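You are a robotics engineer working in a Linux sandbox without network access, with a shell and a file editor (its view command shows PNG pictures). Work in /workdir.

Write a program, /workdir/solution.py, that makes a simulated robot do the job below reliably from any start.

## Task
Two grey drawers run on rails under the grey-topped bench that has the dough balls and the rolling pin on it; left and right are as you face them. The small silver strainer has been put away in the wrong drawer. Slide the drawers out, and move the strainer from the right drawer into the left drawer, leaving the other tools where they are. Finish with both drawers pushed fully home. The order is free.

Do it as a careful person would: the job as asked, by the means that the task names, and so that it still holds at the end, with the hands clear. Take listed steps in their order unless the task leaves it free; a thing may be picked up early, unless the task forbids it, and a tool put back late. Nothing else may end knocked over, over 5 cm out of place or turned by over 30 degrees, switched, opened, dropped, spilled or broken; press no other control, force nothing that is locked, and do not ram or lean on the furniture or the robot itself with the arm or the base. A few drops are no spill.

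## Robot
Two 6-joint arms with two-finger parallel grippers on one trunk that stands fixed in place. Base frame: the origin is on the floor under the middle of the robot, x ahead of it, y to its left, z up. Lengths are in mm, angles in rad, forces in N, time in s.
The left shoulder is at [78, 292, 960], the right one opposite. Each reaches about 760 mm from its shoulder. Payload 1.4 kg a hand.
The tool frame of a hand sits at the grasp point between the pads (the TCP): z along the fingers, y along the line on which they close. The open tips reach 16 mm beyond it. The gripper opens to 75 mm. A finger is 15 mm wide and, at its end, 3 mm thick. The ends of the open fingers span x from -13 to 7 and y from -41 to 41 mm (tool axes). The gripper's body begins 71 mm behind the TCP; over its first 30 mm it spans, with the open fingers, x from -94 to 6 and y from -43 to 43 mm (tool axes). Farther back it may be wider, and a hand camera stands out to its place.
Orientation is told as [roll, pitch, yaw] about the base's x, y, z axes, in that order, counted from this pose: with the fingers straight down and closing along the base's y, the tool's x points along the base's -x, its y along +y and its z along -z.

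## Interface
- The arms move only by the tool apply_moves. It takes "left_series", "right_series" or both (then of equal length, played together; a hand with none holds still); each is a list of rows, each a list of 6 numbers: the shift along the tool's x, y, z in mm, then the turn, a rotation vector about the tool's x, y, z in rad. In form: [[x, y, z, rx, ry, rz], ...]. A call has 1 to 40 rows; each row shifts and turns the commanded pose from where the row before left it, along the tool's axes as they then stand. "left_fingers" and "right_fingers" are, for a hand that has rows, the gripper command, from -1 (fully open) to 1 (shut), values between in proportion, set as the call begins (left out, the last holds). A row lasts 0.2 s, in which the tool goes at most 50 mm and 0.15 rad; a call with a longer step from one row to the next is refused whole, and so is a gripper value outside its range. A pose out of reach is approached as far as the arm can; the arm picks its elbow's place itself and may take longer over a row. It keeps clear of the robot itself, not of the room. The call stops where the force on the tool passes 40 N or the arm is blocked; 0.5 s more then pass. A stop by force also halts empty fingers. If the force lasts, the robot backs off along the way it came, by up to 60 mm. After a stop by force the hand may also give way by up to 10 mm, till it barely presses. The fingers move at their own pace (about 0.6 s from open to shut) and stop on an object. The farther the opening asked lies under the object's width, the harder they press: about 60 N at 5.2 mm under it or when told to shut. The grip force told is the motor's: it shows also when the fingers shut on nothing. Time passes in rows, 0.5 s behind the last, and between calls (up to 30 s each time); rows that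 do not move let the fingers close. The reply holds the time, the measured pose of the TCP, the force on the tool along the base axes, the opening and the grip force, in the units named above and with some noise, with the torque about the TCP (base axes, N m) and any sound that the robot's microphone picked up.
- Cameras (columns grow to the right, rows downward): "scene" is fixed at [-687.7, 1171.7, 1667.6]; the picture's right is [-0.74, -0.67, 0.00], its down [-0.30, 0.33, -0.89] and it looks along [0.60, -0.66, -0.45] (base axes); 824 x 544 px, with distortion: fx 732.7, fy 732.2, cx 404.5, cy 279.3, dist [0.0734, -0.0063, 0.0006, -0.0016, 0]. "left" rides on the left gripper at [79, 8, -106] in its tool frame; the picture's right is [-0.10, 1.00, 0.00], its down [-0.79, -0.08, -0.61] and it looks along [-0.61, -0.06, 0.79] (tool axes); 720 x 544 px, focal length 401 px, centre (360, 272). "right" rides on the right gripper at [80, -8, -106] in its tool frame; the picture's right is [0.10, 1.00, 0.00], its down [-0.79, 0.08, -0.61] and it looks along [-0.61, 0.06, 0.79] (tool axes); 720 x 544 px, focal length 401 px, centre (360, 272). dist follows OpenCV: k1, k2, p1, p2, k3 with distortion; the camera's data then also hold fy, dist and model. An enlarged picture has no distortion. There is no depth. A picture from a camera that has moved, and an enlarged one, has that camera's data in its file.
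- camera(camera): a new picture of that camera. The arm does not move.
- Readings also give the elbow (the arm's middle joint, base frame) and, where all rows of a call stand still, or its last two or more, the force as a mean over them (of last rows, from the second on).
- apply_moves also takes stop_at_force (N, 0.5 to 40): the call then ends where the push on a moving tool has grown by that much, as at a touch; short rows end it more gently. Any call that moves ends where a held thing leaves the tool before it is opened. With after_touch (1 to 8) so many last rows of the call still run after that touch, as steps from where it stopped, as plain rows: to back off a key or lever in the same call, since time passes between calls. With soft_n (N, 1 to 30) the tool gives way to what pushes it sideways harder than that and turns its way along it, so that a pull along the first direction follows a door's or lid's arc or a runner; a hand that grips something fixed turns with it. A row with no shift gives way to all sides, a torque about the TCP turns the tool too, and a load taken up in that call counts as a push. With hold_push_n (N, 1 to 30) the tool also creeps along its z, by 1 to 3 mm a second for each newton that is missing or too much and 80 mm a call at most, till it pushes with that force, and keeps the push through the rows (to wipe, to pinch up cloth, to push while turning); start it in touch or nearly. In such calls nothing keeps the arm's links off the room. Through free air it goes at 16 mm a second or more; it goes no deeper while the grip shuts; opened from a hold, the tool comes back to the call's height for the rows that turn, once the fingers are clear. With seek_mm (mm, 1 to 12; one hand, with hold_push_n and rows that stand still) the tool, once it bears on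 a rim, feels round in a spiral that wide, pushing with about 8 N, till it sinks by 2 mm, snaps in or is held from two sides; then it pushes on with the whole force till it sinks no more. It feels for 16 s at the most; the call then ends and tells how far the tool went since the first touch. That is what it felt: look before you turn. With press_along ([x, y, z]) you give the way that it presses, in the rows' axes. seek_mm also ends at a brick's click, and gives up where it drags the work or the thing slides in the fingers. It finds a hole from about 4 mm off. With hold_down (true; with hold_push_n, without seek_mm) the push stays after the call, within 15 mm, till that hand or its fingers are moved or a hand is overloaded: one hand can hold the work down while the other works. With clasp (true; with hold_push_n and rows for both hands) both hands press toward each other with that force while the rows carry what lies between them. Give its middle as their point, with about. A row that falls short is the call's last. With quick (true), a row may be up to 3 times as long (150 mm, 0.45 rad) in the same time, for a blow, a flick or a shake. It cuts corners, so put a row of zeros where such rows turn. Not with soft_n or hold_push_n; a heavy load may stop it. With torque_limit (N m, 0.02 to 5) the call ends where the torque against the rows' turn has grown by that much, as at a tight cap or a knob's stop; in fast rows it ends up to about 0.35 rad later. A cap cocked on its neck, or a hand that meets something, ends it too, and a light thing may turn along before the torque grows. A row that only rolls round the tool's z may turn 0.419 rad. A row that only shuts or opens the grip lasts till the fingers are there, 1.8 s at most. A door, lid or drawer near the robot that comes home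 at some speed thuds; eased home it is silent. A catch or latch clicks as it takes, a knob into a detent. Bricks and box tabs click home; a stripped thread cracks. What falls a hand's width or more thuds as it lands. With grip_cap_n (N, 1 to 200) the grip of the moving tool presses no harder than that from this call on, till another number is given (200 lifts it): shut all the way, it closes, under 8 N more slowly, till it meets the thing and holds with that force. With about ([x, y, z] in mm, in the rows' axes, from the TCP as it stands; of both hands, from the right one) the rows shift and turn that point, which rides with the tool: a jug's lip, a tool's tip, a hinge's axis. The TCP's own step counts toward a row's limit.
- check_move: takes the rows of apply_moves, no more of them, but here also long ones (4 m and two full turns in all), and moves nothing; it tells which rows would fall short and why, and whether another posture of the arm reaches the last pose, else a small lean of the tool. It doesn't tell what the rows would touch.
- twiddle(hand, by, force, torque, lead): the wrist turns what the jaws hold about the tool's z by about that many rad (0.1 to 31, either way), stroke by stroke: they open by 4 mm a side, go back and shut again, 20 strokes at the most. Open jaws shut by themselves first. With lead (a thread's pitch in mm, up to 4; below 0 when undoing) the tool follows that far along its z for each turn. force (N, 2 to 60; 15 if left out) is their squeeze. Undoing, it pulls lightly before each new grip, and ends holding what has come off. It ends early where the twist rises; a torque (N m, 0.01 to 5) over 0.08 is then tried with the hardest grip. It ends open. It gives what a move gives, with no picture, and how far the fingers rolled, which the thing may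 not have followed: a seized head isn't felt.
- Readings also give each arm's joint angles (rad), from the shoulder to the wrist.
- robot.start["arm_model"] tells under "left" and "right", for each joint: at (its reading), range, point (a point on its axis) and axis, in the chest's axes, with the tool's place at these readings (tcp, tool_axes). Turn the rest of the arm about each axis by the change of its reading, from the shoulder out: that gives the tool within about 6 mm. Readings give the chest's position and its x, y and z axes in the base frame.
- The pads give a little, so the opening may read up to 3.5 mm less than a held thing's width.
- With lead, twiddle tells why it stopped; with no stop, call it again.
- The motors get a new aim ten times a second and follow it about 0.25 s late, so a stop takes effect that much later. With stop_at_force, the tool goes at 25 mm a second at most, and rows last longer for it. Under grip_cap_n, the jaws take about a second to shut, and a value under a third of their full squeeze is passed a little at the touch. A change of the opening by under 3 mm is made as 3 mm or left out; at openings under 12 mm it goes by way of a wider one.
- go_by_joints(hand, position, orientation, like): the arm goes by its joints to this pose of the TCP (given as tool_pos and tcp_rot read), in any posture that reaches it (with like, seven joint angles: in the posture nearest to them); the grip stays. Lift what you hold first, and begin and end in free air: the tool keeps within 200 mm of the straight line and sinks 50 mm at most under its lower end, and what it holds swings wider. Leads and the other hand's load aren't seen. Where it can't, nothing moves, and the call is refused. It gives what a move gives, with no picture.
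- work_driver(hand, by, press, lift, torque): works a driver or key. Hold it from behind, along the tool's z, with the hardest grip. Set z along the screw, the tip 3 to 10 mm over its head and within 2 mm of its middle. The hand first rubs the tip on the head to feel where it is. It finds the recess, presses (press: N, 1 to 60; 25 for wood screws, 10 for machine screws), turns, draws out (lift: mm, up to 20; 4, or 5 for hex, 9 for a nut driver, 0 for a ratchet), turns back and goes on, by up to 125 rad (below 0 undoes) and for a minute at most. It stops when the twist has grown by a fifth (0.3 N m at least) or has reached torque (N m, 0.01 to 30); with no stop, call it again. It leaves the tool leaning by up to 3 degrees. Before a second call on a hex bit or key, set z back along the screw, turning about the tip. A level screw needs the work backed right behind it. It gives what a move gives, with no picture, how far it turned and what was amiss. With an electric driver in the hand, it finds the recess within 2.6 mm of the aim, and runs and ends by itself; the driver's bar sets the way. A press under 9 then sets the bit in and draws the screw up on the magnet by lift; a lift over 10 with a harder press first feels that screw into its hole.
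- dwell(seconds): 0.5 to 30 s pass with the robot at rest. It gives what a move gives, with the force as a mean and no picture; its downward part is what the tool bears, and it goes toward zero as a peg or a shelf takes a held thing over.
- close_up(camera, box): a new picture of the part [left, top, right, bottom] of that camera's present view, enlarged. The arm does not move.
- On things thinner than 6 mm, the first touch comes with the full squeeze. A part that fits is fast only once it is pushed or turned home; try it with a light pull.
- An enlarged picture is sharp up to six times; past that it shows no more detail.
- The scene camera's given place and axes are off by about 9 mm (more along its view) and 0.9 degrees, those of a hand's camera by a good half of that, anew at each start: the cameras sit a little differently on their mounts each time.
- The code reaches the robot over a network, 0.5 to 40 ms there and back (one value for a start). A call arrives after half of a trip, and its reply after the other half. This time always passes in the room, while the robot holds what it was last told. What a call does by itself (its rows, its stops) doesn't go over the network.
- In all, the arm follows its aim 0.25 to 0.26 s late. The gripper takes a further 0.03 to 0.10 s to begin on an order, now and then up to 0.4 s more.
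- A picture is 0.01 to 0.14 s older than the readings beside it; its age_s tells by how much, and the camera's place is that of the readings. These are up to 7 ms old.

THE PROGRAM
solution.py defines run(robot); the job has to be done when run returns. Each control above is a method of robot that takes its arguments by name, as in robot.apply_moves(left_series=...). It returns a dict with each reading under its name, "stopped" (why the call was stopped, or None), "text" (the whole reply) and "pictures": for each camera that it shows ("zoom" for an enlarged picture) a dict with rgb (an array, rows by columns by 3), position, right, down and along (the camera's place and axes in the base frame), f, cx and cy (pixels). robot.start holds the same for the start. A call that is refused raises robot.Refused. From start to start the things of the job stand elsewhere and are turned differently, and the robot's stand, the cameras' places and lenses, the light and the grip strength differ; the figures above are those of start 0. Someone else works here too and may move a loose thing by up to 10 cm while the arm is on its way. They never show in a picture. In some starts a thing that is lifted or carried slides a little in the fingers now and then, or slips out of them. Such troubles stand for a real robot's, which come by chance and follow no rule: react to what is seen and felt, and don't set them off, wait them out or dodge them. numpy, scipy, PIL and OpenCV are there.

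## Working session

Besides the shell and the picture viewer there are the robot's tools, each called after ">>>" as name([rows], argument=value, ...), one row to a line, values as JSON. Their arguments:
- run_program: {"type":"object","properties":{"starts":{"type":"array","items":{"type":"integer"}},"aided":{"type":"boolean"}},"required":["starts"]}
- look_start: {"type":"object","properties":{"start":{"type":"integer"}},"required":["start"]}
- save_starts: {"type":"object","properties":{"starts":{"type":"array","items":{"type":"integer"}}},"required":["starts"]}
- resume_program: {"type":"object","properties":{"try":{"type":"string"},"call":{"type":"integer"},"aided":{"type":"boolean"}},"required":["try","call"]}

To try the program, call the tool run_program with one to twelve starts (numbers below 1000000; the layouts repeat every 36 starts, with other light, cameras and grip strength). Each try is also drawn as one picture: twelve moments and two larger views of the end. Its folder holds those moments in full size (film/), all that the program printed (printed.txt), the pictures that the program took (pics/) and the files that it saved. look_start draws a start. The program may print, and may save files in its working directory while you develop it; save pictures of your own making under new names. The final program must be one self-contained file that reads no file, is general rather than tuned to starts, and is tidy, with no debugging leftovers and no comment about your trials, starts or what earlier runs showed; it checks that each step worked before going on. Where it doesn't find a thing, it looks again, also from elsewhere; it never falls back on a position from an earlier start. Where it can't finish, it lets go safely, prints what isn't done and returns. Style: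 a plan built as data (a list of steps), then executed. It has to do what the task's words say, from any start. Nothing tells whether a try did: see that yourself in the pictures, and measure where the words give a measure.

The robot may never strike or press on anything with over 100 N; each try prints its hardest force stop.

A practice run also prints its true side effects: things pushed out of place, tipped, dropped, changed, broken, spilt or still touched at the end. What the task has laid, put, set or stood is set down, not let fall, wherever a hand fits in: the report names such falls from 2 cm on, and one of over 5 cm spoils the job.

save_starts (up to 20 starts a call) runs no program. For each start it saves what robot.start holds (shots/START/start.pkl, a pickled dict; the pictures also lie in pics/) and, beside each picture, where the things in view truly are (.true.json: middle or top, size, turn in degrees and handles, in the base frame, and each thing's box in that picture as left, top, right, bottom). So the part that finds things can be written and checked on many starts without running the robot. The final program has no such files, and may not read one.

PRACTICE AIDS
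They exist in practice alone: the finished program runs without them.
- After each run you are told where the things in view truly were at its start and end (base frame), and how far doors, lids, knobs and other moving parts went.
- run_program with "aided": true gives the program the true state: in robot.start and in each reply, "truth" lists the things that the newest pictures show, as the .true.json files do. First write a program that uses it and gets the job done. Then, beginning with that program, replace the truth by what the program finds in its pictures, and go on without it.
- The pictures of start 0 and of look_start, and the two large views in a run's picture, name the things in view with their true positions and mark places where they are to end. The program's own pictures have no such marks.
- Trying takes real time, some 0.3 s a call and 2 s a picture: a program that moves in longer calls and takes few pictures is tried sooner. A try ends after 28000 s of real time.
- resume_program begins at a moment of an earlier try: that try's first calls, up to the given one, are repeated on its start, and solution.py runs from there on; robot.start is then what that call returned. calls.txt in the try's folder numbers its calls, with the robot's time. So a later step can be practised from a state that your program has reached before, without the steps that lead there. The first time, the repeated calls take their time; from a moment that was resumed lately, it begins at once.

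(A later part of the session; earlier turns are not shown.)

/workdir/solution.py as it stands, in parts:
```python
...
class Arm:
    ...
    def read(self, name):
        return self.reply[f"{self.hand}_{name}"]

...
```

View /workdir/pics/b.png

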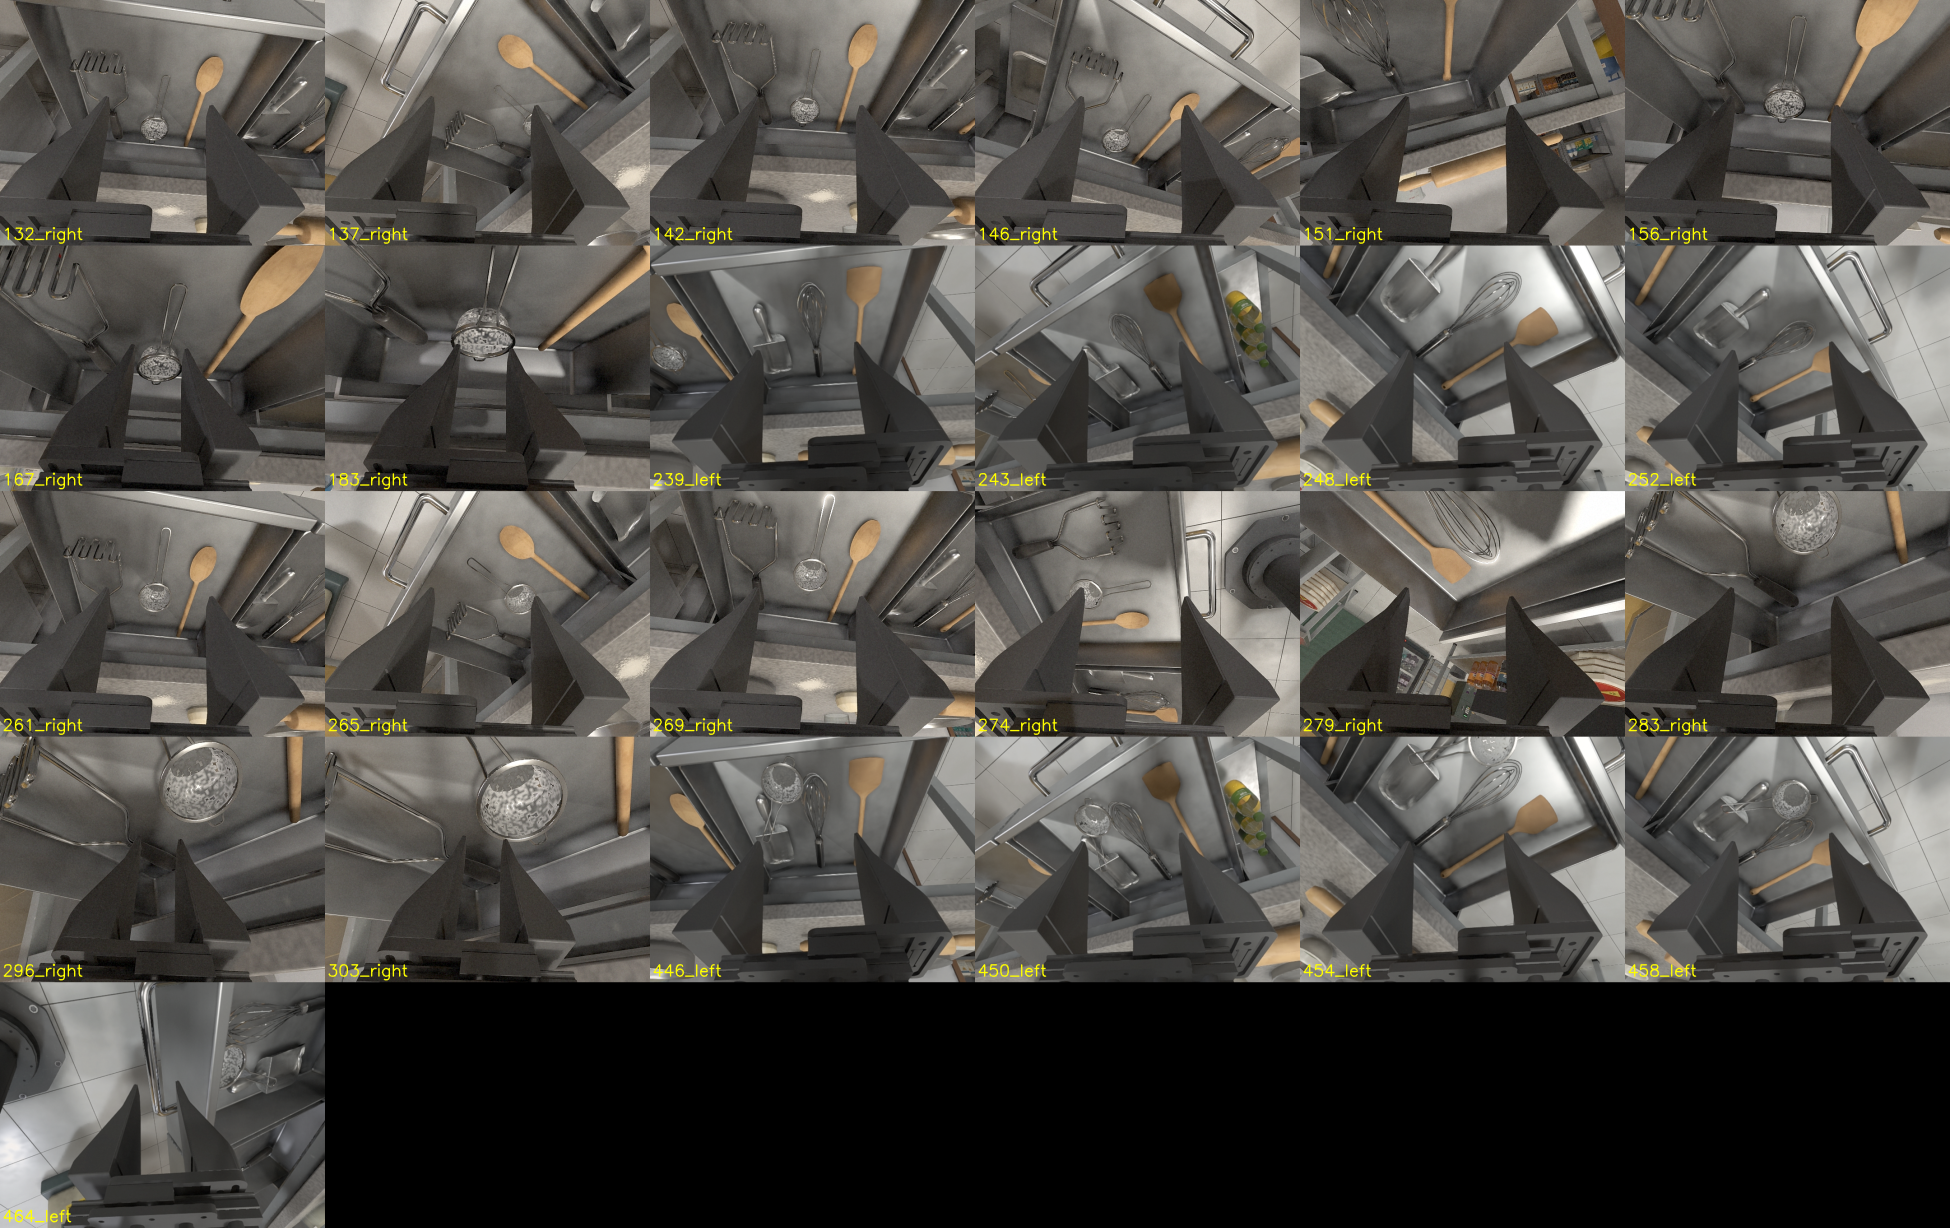

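>>> run_program(starts=[1248,1249,1250,1251,1252,1253,1254,1255,1256,1257,1258,1259], aided=false)

```text
start 1248: the program ran to its end; ended at 501 s after 537 calls; force stops 0; side effects: none; picture: runs/035_start1248/film.png
truly, at the start (base frame, mm): right shaping bench drawer middle [740.0, -180.0, 723.0], slid to 0.0 (shut 0.0, open 320.0); left shaping bench drawer middle [740.0, 180.0, 723.0], slid to 0.0 (shut 0.0, open 320.0); tea strainer middle [822.0, -161.0, 720.0], turned -178.0 degrees; rolling pin middle [690.0, 330.0, 908.0], turned -90.0 degrees; flour bowl middle [750.0, -280.0, 915.0], turned -180.0 degrees; pastry brush middle [820.0, 400.0, 886.0], turned -100.0 degrees
truly, at the end (base frame, mm): right shaping bench drawer middle [740.0, -180.0, 723.0], slid to 0.0 (shut 0.0, open 320.0); left shaping bench drawer middle [740.0, 180.0, 723.0], slid to 0.0 (shut 0.0, open 320.0); rolling pin middle [690.0, 330.0, 908.0], turned -90.0 degrees
truly, parts that move: right shaping bench drawer slides from 0 (shut) to 320 (open) mm: 0 at the start, 0 to 316 on the way, 0 at the end; left shaping bench drawer slides from 0 (shut) to 320 (open) mm: 0 at the start, 0 to 311.8 on the way, 0 at the end
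All steps are done.

start 1249: the program ran to its end; ended at 470 s after 512 calls; force stops 0; side effects: none; picture: runs/035_start1249/film.png
truly, at the start (base frame, mm): right shaping bench drawer middle [790.0, -180.0, 723.0], slid to 0.0 (shut 0.0, open 320.0); left shaping bench drawer middle [790.0, 180.0, 723.0], slid to 0.0 (shut 0.0, open 320.0)
truly, at the end (base frame, mm): right shaping bench drawer middle [790.0, -180.0, 723.0], slid to 0.0 (shut 0.0, open 320.0); left shaping bench drawer middle [790.0, 180.0, 723.0], slid to 0.0 (shut 0.0, open 320.0)
truly, parts that move: right shaping bench drawer slides from 0 (shut) to 320 (open) mm: 0 at the start, 0 to 316.9 on the way, 0 at the end; left shaping bench drawer slides from 0 (shut) to 320 (open) mm: 0 at the start, 0 to 303.9 on the way, 0 at the end
All steps are done.

start 1250: the program ran to its end; ended at 489 s after 536 calls; force stops 0; side effects: none; picture: runs/035_start1250/film.png
truly, at the start (base frame, mm): right shaping bench drawer middle [690.0, -130.0, 723.0], slid to 0.0 (shut 0.0, open 320.0); left shaping bench drawer middle [690.0, 230.0, 723.0], slid to 0.0 (shut 0.0, open 320.0); tea strainer middle [747.0, -130.0, 720.0], turned -178.0 degrees; rolling pin middle [640.0, 380.0, 908.0], turned -90.0 degrees; flour bowl middle [700.0, -230.0, 915.0], turned -180.0 degrees; pastry brush middle [770.0, 450.0, 886.0], turned -100.0 degrees; dough in a tub middle [750.0, -500.0, 907.0], turned 180.0 degrees; dough tub middle [750.0, -500.0, 944.0], turned -90.0 degrees; dough ball middle [720.0, 50.0, 899.0]; wooden spatula middle [772.0, 330.0, 702.0], turned -178.0 degrees; dough tub lid middle [750.0, -500.0, 1003.0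], turned -90.0 degrees; whisk middle [772.0, 230.0, 723.0], turned 179.0 degrees
truly, at the end (base frame, mm): right shaping bench drawer middle [690.0, -130.0, 723.0], slid to 0.0 (shut 0.0, open 320.0); left shaping bench drawer middle [690.0, 230.0, 723.0], slid to 0.0 (shut 0.0, open 320.0); rolling pin middle [640.0, 380.0, 908.0], turned -90.0 degrees
truly, parts that move: right shaping bench drawer slides from 0 (shut) to 320 (open) mm: 0 at the start, 0 to 303.3 on the way, 0 at the end; left shaping bench drawer slides from 0 (shut) to 320 (open) mm: 0 at the start, 0 to 308.3 on the way, 0 at the end
All steps are done.

start 1251: the program ran to its end; ended at 494 s after 546 calls; force stops 0; side effects: none; picture: runs/035_start1251/film.png
truly, at the start (base frame, mm): right shaping bench drawer middle [690.0, -130.0, 723.0], slid to 0.0 (shut 0.0, open 320.0); left shaping bench drawer middle [690.0, 230.0, 723.0], slid to 0.0 (shut 0.0, open 320.0); tea strainer middle [749.0, -130.0, 720.0], turned -178.0 degrees; rolling pin middle [640.0, 380.0, 908.0], turned -90.0 degrees; flour bowl middle [700.0, -230.0, 915.0], turned -180.0 degrees; potato masher middle [749.0, -230.0, 726.0], turned -178.0 degrees; pastry brush middle [770.0, 450.0, 886.0], turned -100.0 degrees; dough in a tub middle [750.0, -500.0, 907.0], turned 180.0 degrees; dough tub middle [750.0, -500.0, 944.0], turned -90.0 degrees; dough ball middle [720.0, 50.0, 899.0]; wooden spatula middle [772.0, 330.0, 702.0], turned -178.0 degrees; dough tub lid middle [750.0, -500.0, 1003.0], turned -90.0 degrees; whisk middle [772.0, 230.0, 723.0], turned 179.0 degrees
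truly, at the end (base frame, mm): right shaping bench drawer middle [690.0, -130.0, 723.0], slid to 0.0 (shut 0.0, open 320.0); left shaping bench drawer middle [690.0, 230.0, 723.0], slid to 0.0 (shut 0.0, open 320.0); rolling pin middle [640.0, 380.0, 908.0], turned -90.0 degrees
truly, parts that move: right shaping bench drawer slides from 0 (shut) to 320 (open) mm: 0 at the start, 0 to 310 on the way, 0 at the end; left shaping bench drawer slides from 0 (shut) to 320 (open) mm: 0 at the start, 0 to 306 on the way, 0 at the end
All steps are done.

start 1252: the program ran to its end; ended at 466 s after 488 calls; force stops 0; side effects: none; picture: runs/035_start1252/film.png
truly, at the start (base frame, mm): right shaping bench drawer middle [790.0, -130.0, 723.0], slid to 0.0 (shut 0.0, open 320.0); left shaping bench drawer middle [790.0, 230.0, 723.0], slid to 0.0 (shut 0.0, open 320.0); rolling pin middle [740.0, 380.0, 908.0], turned -90.0 degrees; flour bowl middle [800.0, -230.0, 915.0], turned -180.0 degrees
truly, at the end (base frame, mm): right shaping bench drawer middle [790.0, -130.0, 723.0], slid to 0.0 (shut 0.0, open 320.0); left shaping bench drawer middle [790.0, 230.0, 723.0], slid to 0.0 (shut 0.0, open 320.0)
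truly, parts that move: right shaping bench drawer slides from 0 (shut) to 320 (open) mm: 0 at the start, 0 to 314.5 on the way, 0 at the end; left shaping bench drawer slides from 0 (shut) to 320 (open) mm: 0 at the start, 0 to 320 on the way, 0 at the end
All steps are done.

start 1253: the program ran to its end; ended at 473 s after 513 calls; force stops 0; side effects: none; picture: runs/035_start1253/film.png
truly, at the start (base frame, mm): right shaping bench drawer middle [790.0, -130.0, 723.0], slid to 0.0 (shut 0.0, open 320.0); left shaping bench drawer middle [790.0, 230.0, 723.0], slid to 0.0 (shut 0.0, open 320.0); tea strainer middle [900.0, -130.0, 720.0], turned -178.0 degrees; rolling pin middle [740.0, 380.0, 908.0], turned -90.0 degrees; flour bowl middle [800.0, -230.0, 915.0], turned -180.0 degrees
truly, at the end (base frame, mm): right shaping bench drawer middle [790.0, -130.0, 723.0], slid to 0.0 (shut 0.0, open 320.0); left shaping bench drawer middle [790.0, 230.0, 723.0], slid to 0.0 (shut 0.0, open 320.0)
truly, parts that move: right shaping bench drawer slides from 0 (shut) to 320 (open) mm: 0 at the start, 0 to 317.5 on the way, 0 at the end; left shaping bench drawer slides from 0 (shut) to 320 (open) mm: 0 at the start, 0 to 314.4 on the way, 0 at the end
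All steps are done.

start 1254: the program ran to its end; ended at 476 s after 509 calls; force stops 0; side effects: none; picture: runs/035_start1254/film.png
truly, at the start (base frame, mm): right shaping bench drawer middle [740.0, -130.0, 723.0], slid to 0.0 (shut 0.0, open 320.0); left shaping bench drawer middle [740.0, 230.0, 723.0], slid to 0.0 (shut 0.0, open 320.0); tea strainer middle [816.0, -87.0, 720.0], turned -173.0 degrees; rolling pin middle [690.0, 380.0, 908.0], turned -90.0 degrees; flour bowl middle [750.0, -230.0, 915.0], turned -180.0 degrees; pastry brush middle [820.0, 450.0, 886.0], turned -100.0 degrees; dough in a tub middle [800.0, -500.0, 907.0], turned 180.0 degrees; dough tub middle [800.0, -500.0, 944.0], turned -90.0 degrees
truly, at the end (base frame, mm): right shaping bench drawer middle [740.0, -130.0, 723.0], slid to 0.0 (shut 0.0, open 320.0); left shaping bench drawer middle [740.0, 230.0, 723.0], slid to 0.0 (shut 0.0, open 320.0); rolling pin middle [690.0, 380.0, 908.0], turned -90.0 degrees
truly, parts that move: right shaping bench drawer slides from 0 (shut) to 320 (open) mm: 0 at the start, 0 to 306.7 on the way, 0 at the end; left shaping bench drawer slides from 0 (shut) to 320 (open) mm: 0 at the start, 0 to 315.3 on the way, 0 at the end
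All steps are done.

start 1255: the program ran to its end; ended at 603 s after 657 calls; force stops 0; side effects: none; picture: runs/035_start1255/film.png
truly, at the start (base frame, mm): right shaping bench drawer middle [790.0, -180.0, 723.0], slid to 0.0 (shut 0.0, open 320.0); left shaping bench drawer middle [790.0, 180.0, 723.0], slid to 0.0 (shut 0.0, open 320.0)
truly, at the end (base frame, mm): right shaping bench drawer middle [790.0, -180.0, 723.0], slid to 0.0 (shut 0.0, open 320.0); left shaping bench drawer middle [790.0, 180.0, 723.0], slid to 0.0 (shut 0.0, open 320.0); tea strainer middle [885.0, 233.0, 720.0], turned -2.0 degrees
truly, parts that move: right shaping bench drawer slides from 0 (shut) to 320 (open) mm: 0 at the start, 0 to 311.5 on the way, 0 at the end; left shaping bench drawer slides from 0 (shut) to 320 (open) mm: 0 at the start, 0 to 306 on the way, 0 at the end
All steps are done.

start 1256: the program ran to its end; ended at 623 s after 682 calls; force stops 0; side effects: none; picture: runs/035_start1256/film.png
truly, at the start (base frame, mm): right shaping bench drawer middle [790.0, -180.0, 723.0], slid to 0.0 (shut 0.0, open 320.0); left shaping bench drawer middle [790.0, 180.0, 723.0], slid to 0.0 (shut 0.0, open 320.0)
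truly, at the end (base frame, mm): right shaping bench drawer middle [790.0, -180.0, 723.0], slid to 0.0 (shut 0.0, open 320.0); left shaping bench drawer middle [790.0, 180.0, 723.0], slid to 0.0 (shut 0.0, open 320.0)
truly, parts that move: right shaping bench drawer slides from 0 (shut) to 320 (open) mm: 0 at the start, 0 to 304.9 on the way, 0 at the end; left shaping bench drawer slides from 0 (shut) to 320 (open) mm: 0 at the start, 0 to 316 on the way, 0 at the end
All steps are done.

start 1257: the program ran to its end; ended at 582 s after 640 calls; force stops 0; side effects: none; picture: runs/035_start1257/film.png
truly, at the start (base frame, mm): right shaping bench drawer middle [840.0, -230.0, 723.0], slid to 0.0 (shut 0.0, open 320.0); left shaping bench drawer middle [840.0, 130.0, 723.0], slid to 0.0 (shut 0.0, open 320.0)
truly, at the end (base frame, mm): right shaping bench drawer middle [840.0, -230.0, 723.0], slid to 0.0 (shut 0.0, open 320.0); left shaping bench drawer middle [840.0, 130.0, 723.0], slid to 0.0 (shut 0.0, open 320.0)
truly, parts that move: right shaping bench drawer slides from 0 (shut) to 320 (open) mm: 0 at the start, 0 to 313.4 on the way, 0 at the end; left shaping bench drawer slides from 0 (shut) to 320 (open) mm: 0 at the start, 0 to 317.8 on the way, 0 at the end
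All steps are done.

start 1258: the program ran to its end; ended at 585 s after 641 calls; force stops 0; side effects: none; picture: runs/035_start1258/film.png
truly, at the start (base frame, mm): right shaping bench drawer middle [790.0, -180.0, 723.0], slid to 0.0 (shut 0.0, open 320.0); left shaping bench drawer middle [790.0, 180.0, 723.0], slid to 0.0 (shut 0.0, open 320.0)
truly, at the end (base frame, mm): right shaping bench drawer middle [790.0, -180.0, 723.0], slid to 0.0 (shut 0.0, open 320.0); left shaping bench drawer middle [790.0, 180.0, 723.0], slid to 0.1 (shut 0.0, open 320.0)
truly, parts that move: right shaping bench drawer slides from 0 (shut) to 320 (open) mm: 0 at the start, 0 to 314.5 on the way, 0 at the end; left shaping bench drawer slides from 0 (shut) to 320 (open) mm: 0 at the start, 0 to 306 on the way, 0.1 at the end
All steps are done.

start 1259: the program ran to its end; ended at 492 s after 545 calls; force stops 0; side effects: none; picture: runs/035_start1259/film.png
truly, at the start (base frame, mm): right shaping bench drawer middle [690.0, -80.0, 723.0], slid to 0.0 (shut 0.0, open 320.0); left shaping bench drawer middle [690.0, 280.0, 723.0], slid to 0.0 (shut 0.0, open 320.0); rolling pin middle [640.0, 430.0, 908.0], turned -90.0 degrees; flour bowl middle [700.0, -180.0, 915.0], turned -180.0 degrees; dough in a tub middle [750.0, -450.0, 907.0], turned 180.0 degrees; dough ball middle [720.0, 100.0, 899.0]; dough tub middle [750.0, -450.0, 944.0], turned -90.0 degrees; dough tub lid middle [750.0, -450.0, 1003.0], turned -90.0 degrees; pastry brush middle [770.0, 500.0, 886.0], turned -100.0 degrees; potato masher middle [772.0, -133.0, 726.0], turned -178.0 degrees; flour scoop middle [772.0, 180.0, 717.0],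 turned 179.0 degrees; whisk middle [772.0, 280.0, 723.0], turned 179.0 degrees; dough ball middle [830.0, 200.0, 899.0]
truly, at the end (base frame, mm): right shaping bench drawer middle [690.0, -80.0, 723.0], slid to 0.0 (shut 0.0, open 320.0); left shaping bench drawer middle [690.0, 280.0, 723.0], slid to 0.0 (shut 0.0, open 320.0); rolling pin middle [640.0, 430.0, 908.0], turned -90.0 degrees
truly, parts that move: right shaping bench drawer slides from 0 (shut) to 320 (open) mm: 0 at the start, 0 to 301.1 on the way, 0 at the end; left shaping bench drawer slides from 0 (shut) to 320 (open) mm: 0 at the start, 0 to 304.9 on the way, 0 at the end
All steps are done.
```

```bash
cd /workdir/dev; cmp clean.py ../solution.py && echo "solution.py is the clean build"; for d in ../runs/03[345]_*; do cmp -s $d/solution.py ../solution.py || echo "differs: $d"; done; python3 lastlook.py 035; for d in ../runs/03[345]_*; do n=$(grep -vc "All steps are done" $d/printed.txt); [ "$n" != 0 ] && echo $d $(cat $d/printed.txt); done; grep -il "thud" ../runs/03[345]_*/calls.txt | wc -l
```

```text
solution.py is the clean build
../runs/034_start1244 Trying to move the strainer into the left drawer: the right arm was stopped: stopped in row 3 (right hand): the held thing left the tool; the commanded pose is now the measured one All steps are done.
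0
```

View /workdir/pics/a.png

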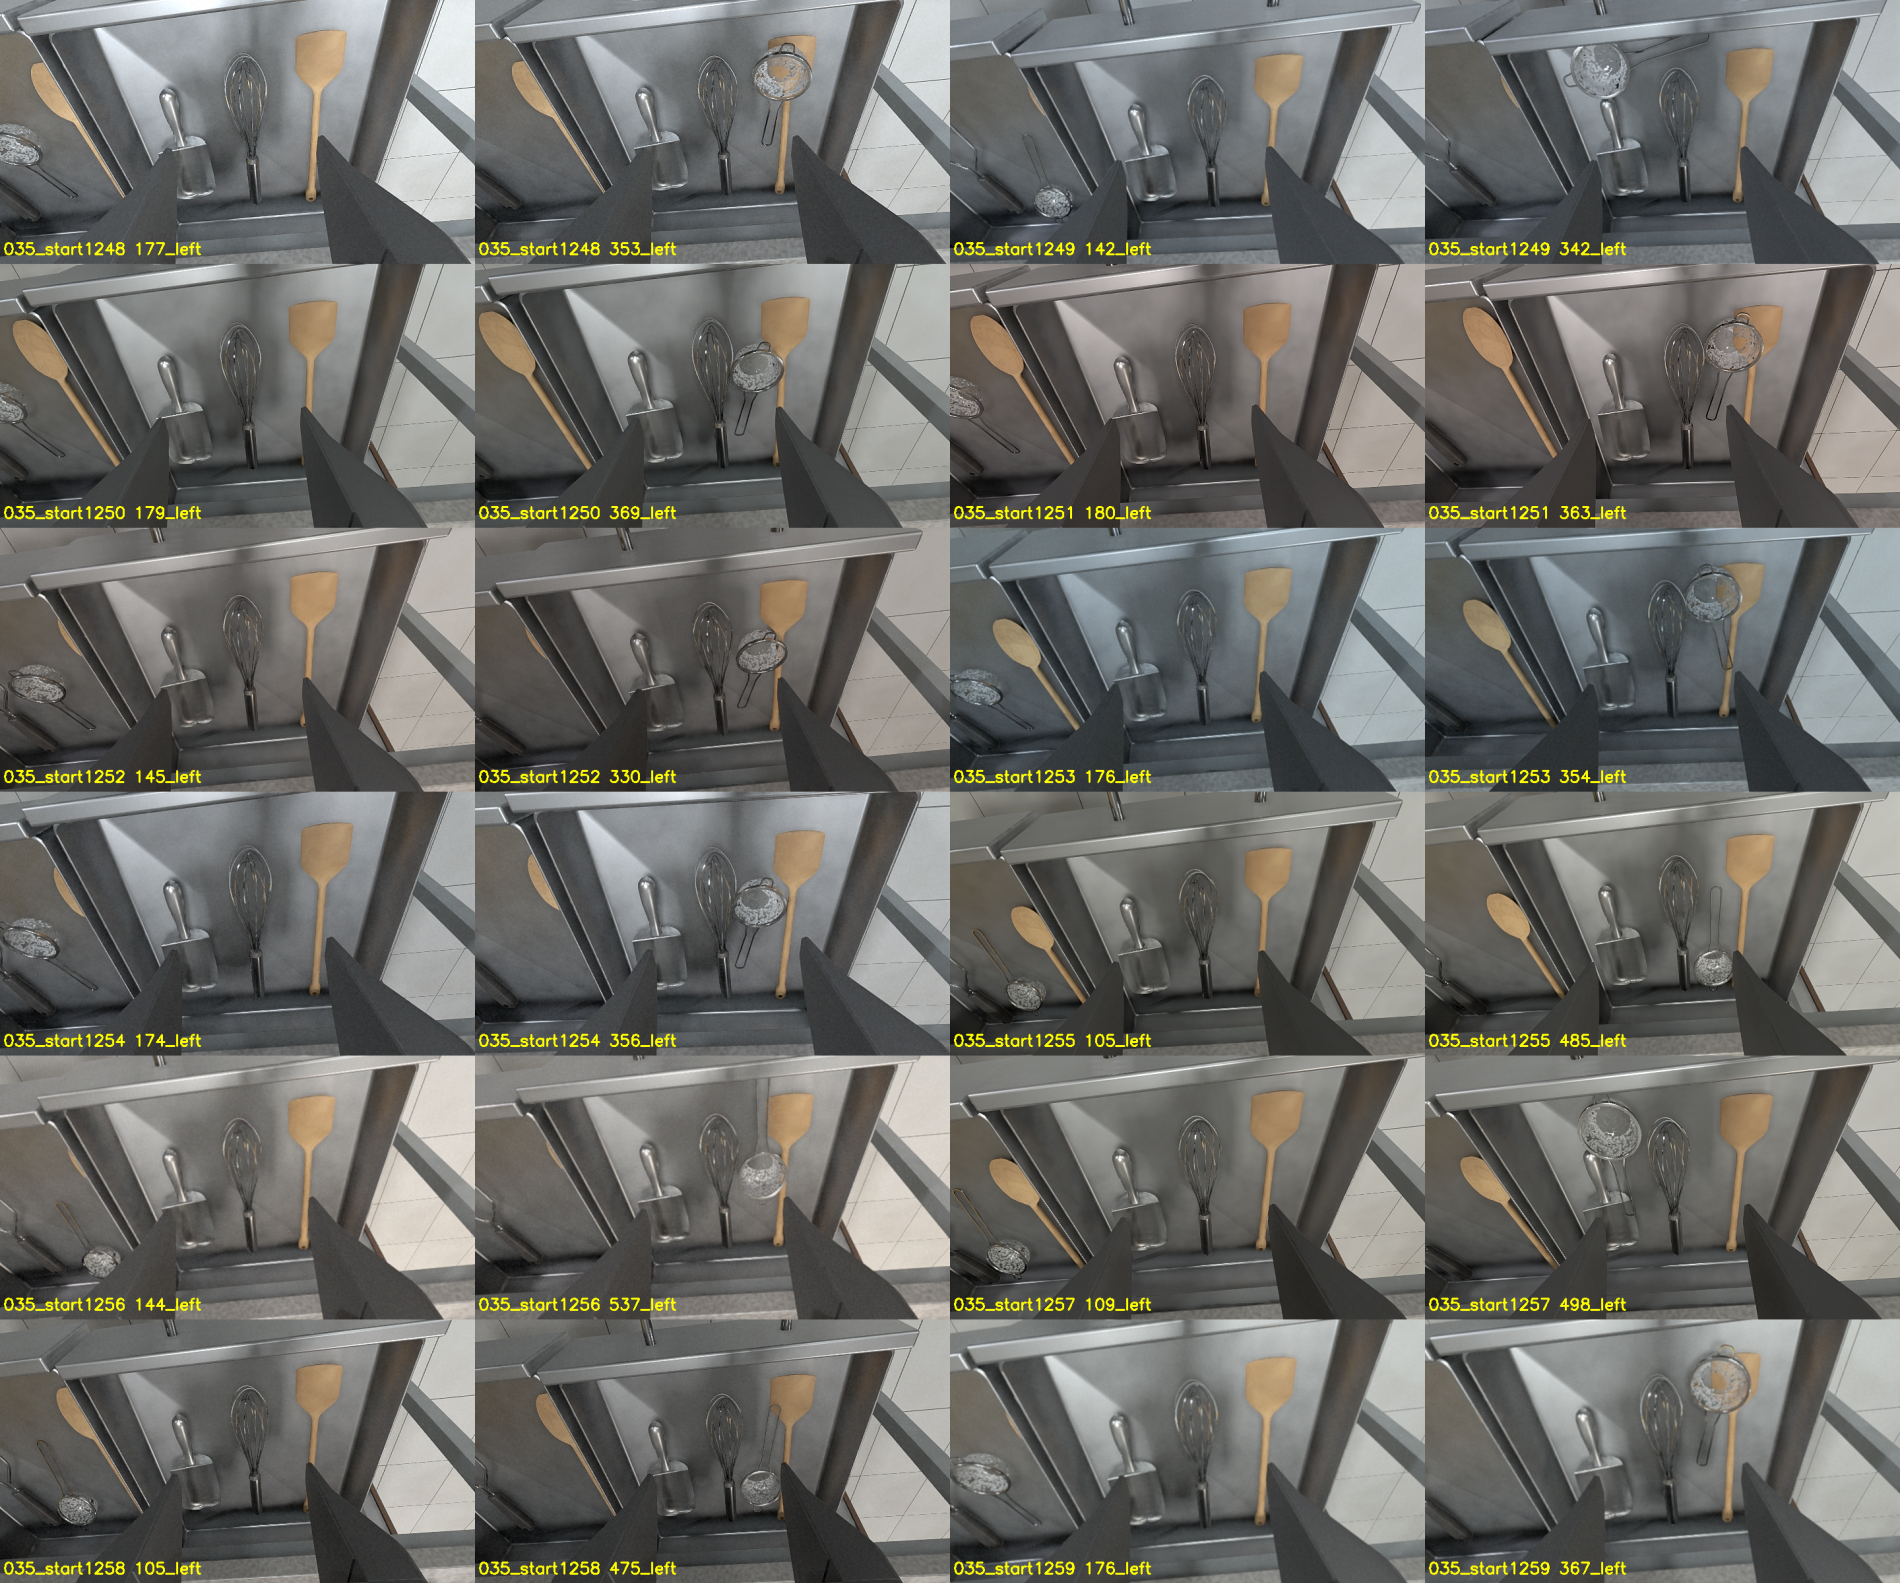

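```bash
cd /workdir; python3 - <<'E'
import ast,re,collections
src=open('solution.py').read(); t=ast.parse(src)
words=collections.Counter(re.findall(r'[A-Za-z_]\w*',src))
names=set()
for n in ast.walk(t):
    if isinstance(n,(ast.FunctionDef,ast.ClassDef)): names.add(n.name)
    elif isinstance(n,ast.Name) and isinstance(n.ctx,ast.Store): names.add(n.id)
    elif isinstance(n,ast.alias): names.add(n.asname or n.name)
print('used once only:',sorted(n for n in names if words[n]<2))
print('file/truth/debug words:',re.findall(r'\b(?:pickle|truth|imwrite|imread|savez|debug|aided|TODO|trial)\b|\bopen\(',src))
print('prints:',[l.strip() for l in src.splitlines() if 'print(' in l])
print('lines',src.count('\n'),'longest',max(map(len,src.splitlines())))
E
```

```text
used once only: []
file/truth/debug words: []
prints: ['print("The strainer was set down in the left drawer, but can\'t be made out there.")', 'print(f"Trying to {step.what}: {trouble}")', 'print("Not done: " + "; ".join(rest.what for rest in PLAN[number:]))', 'print("All steps are done.")']
lines 1585 longest 100
```

View /workdir/runs/035_start1259/film.png

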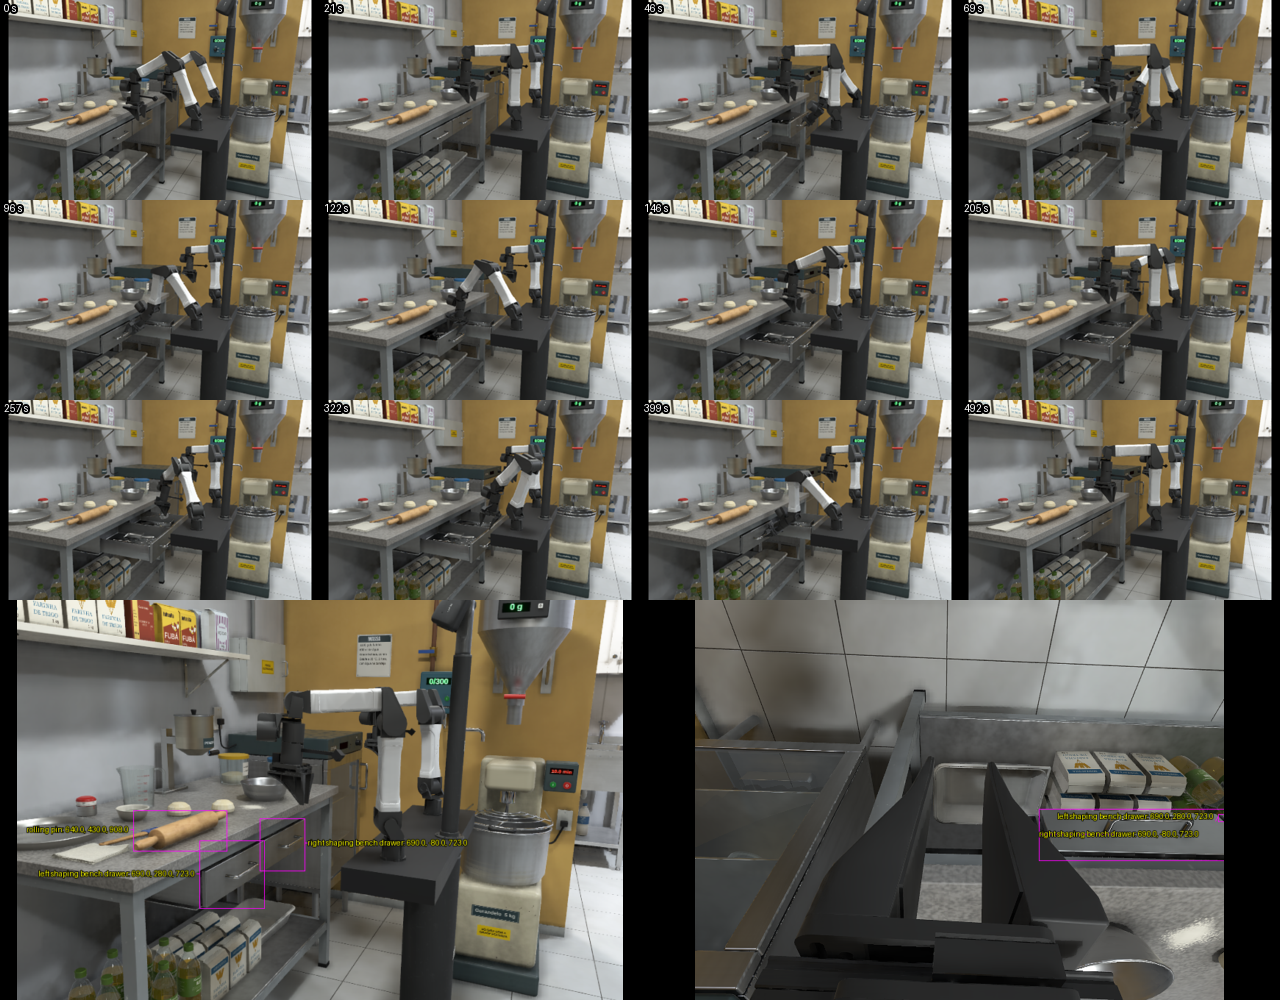

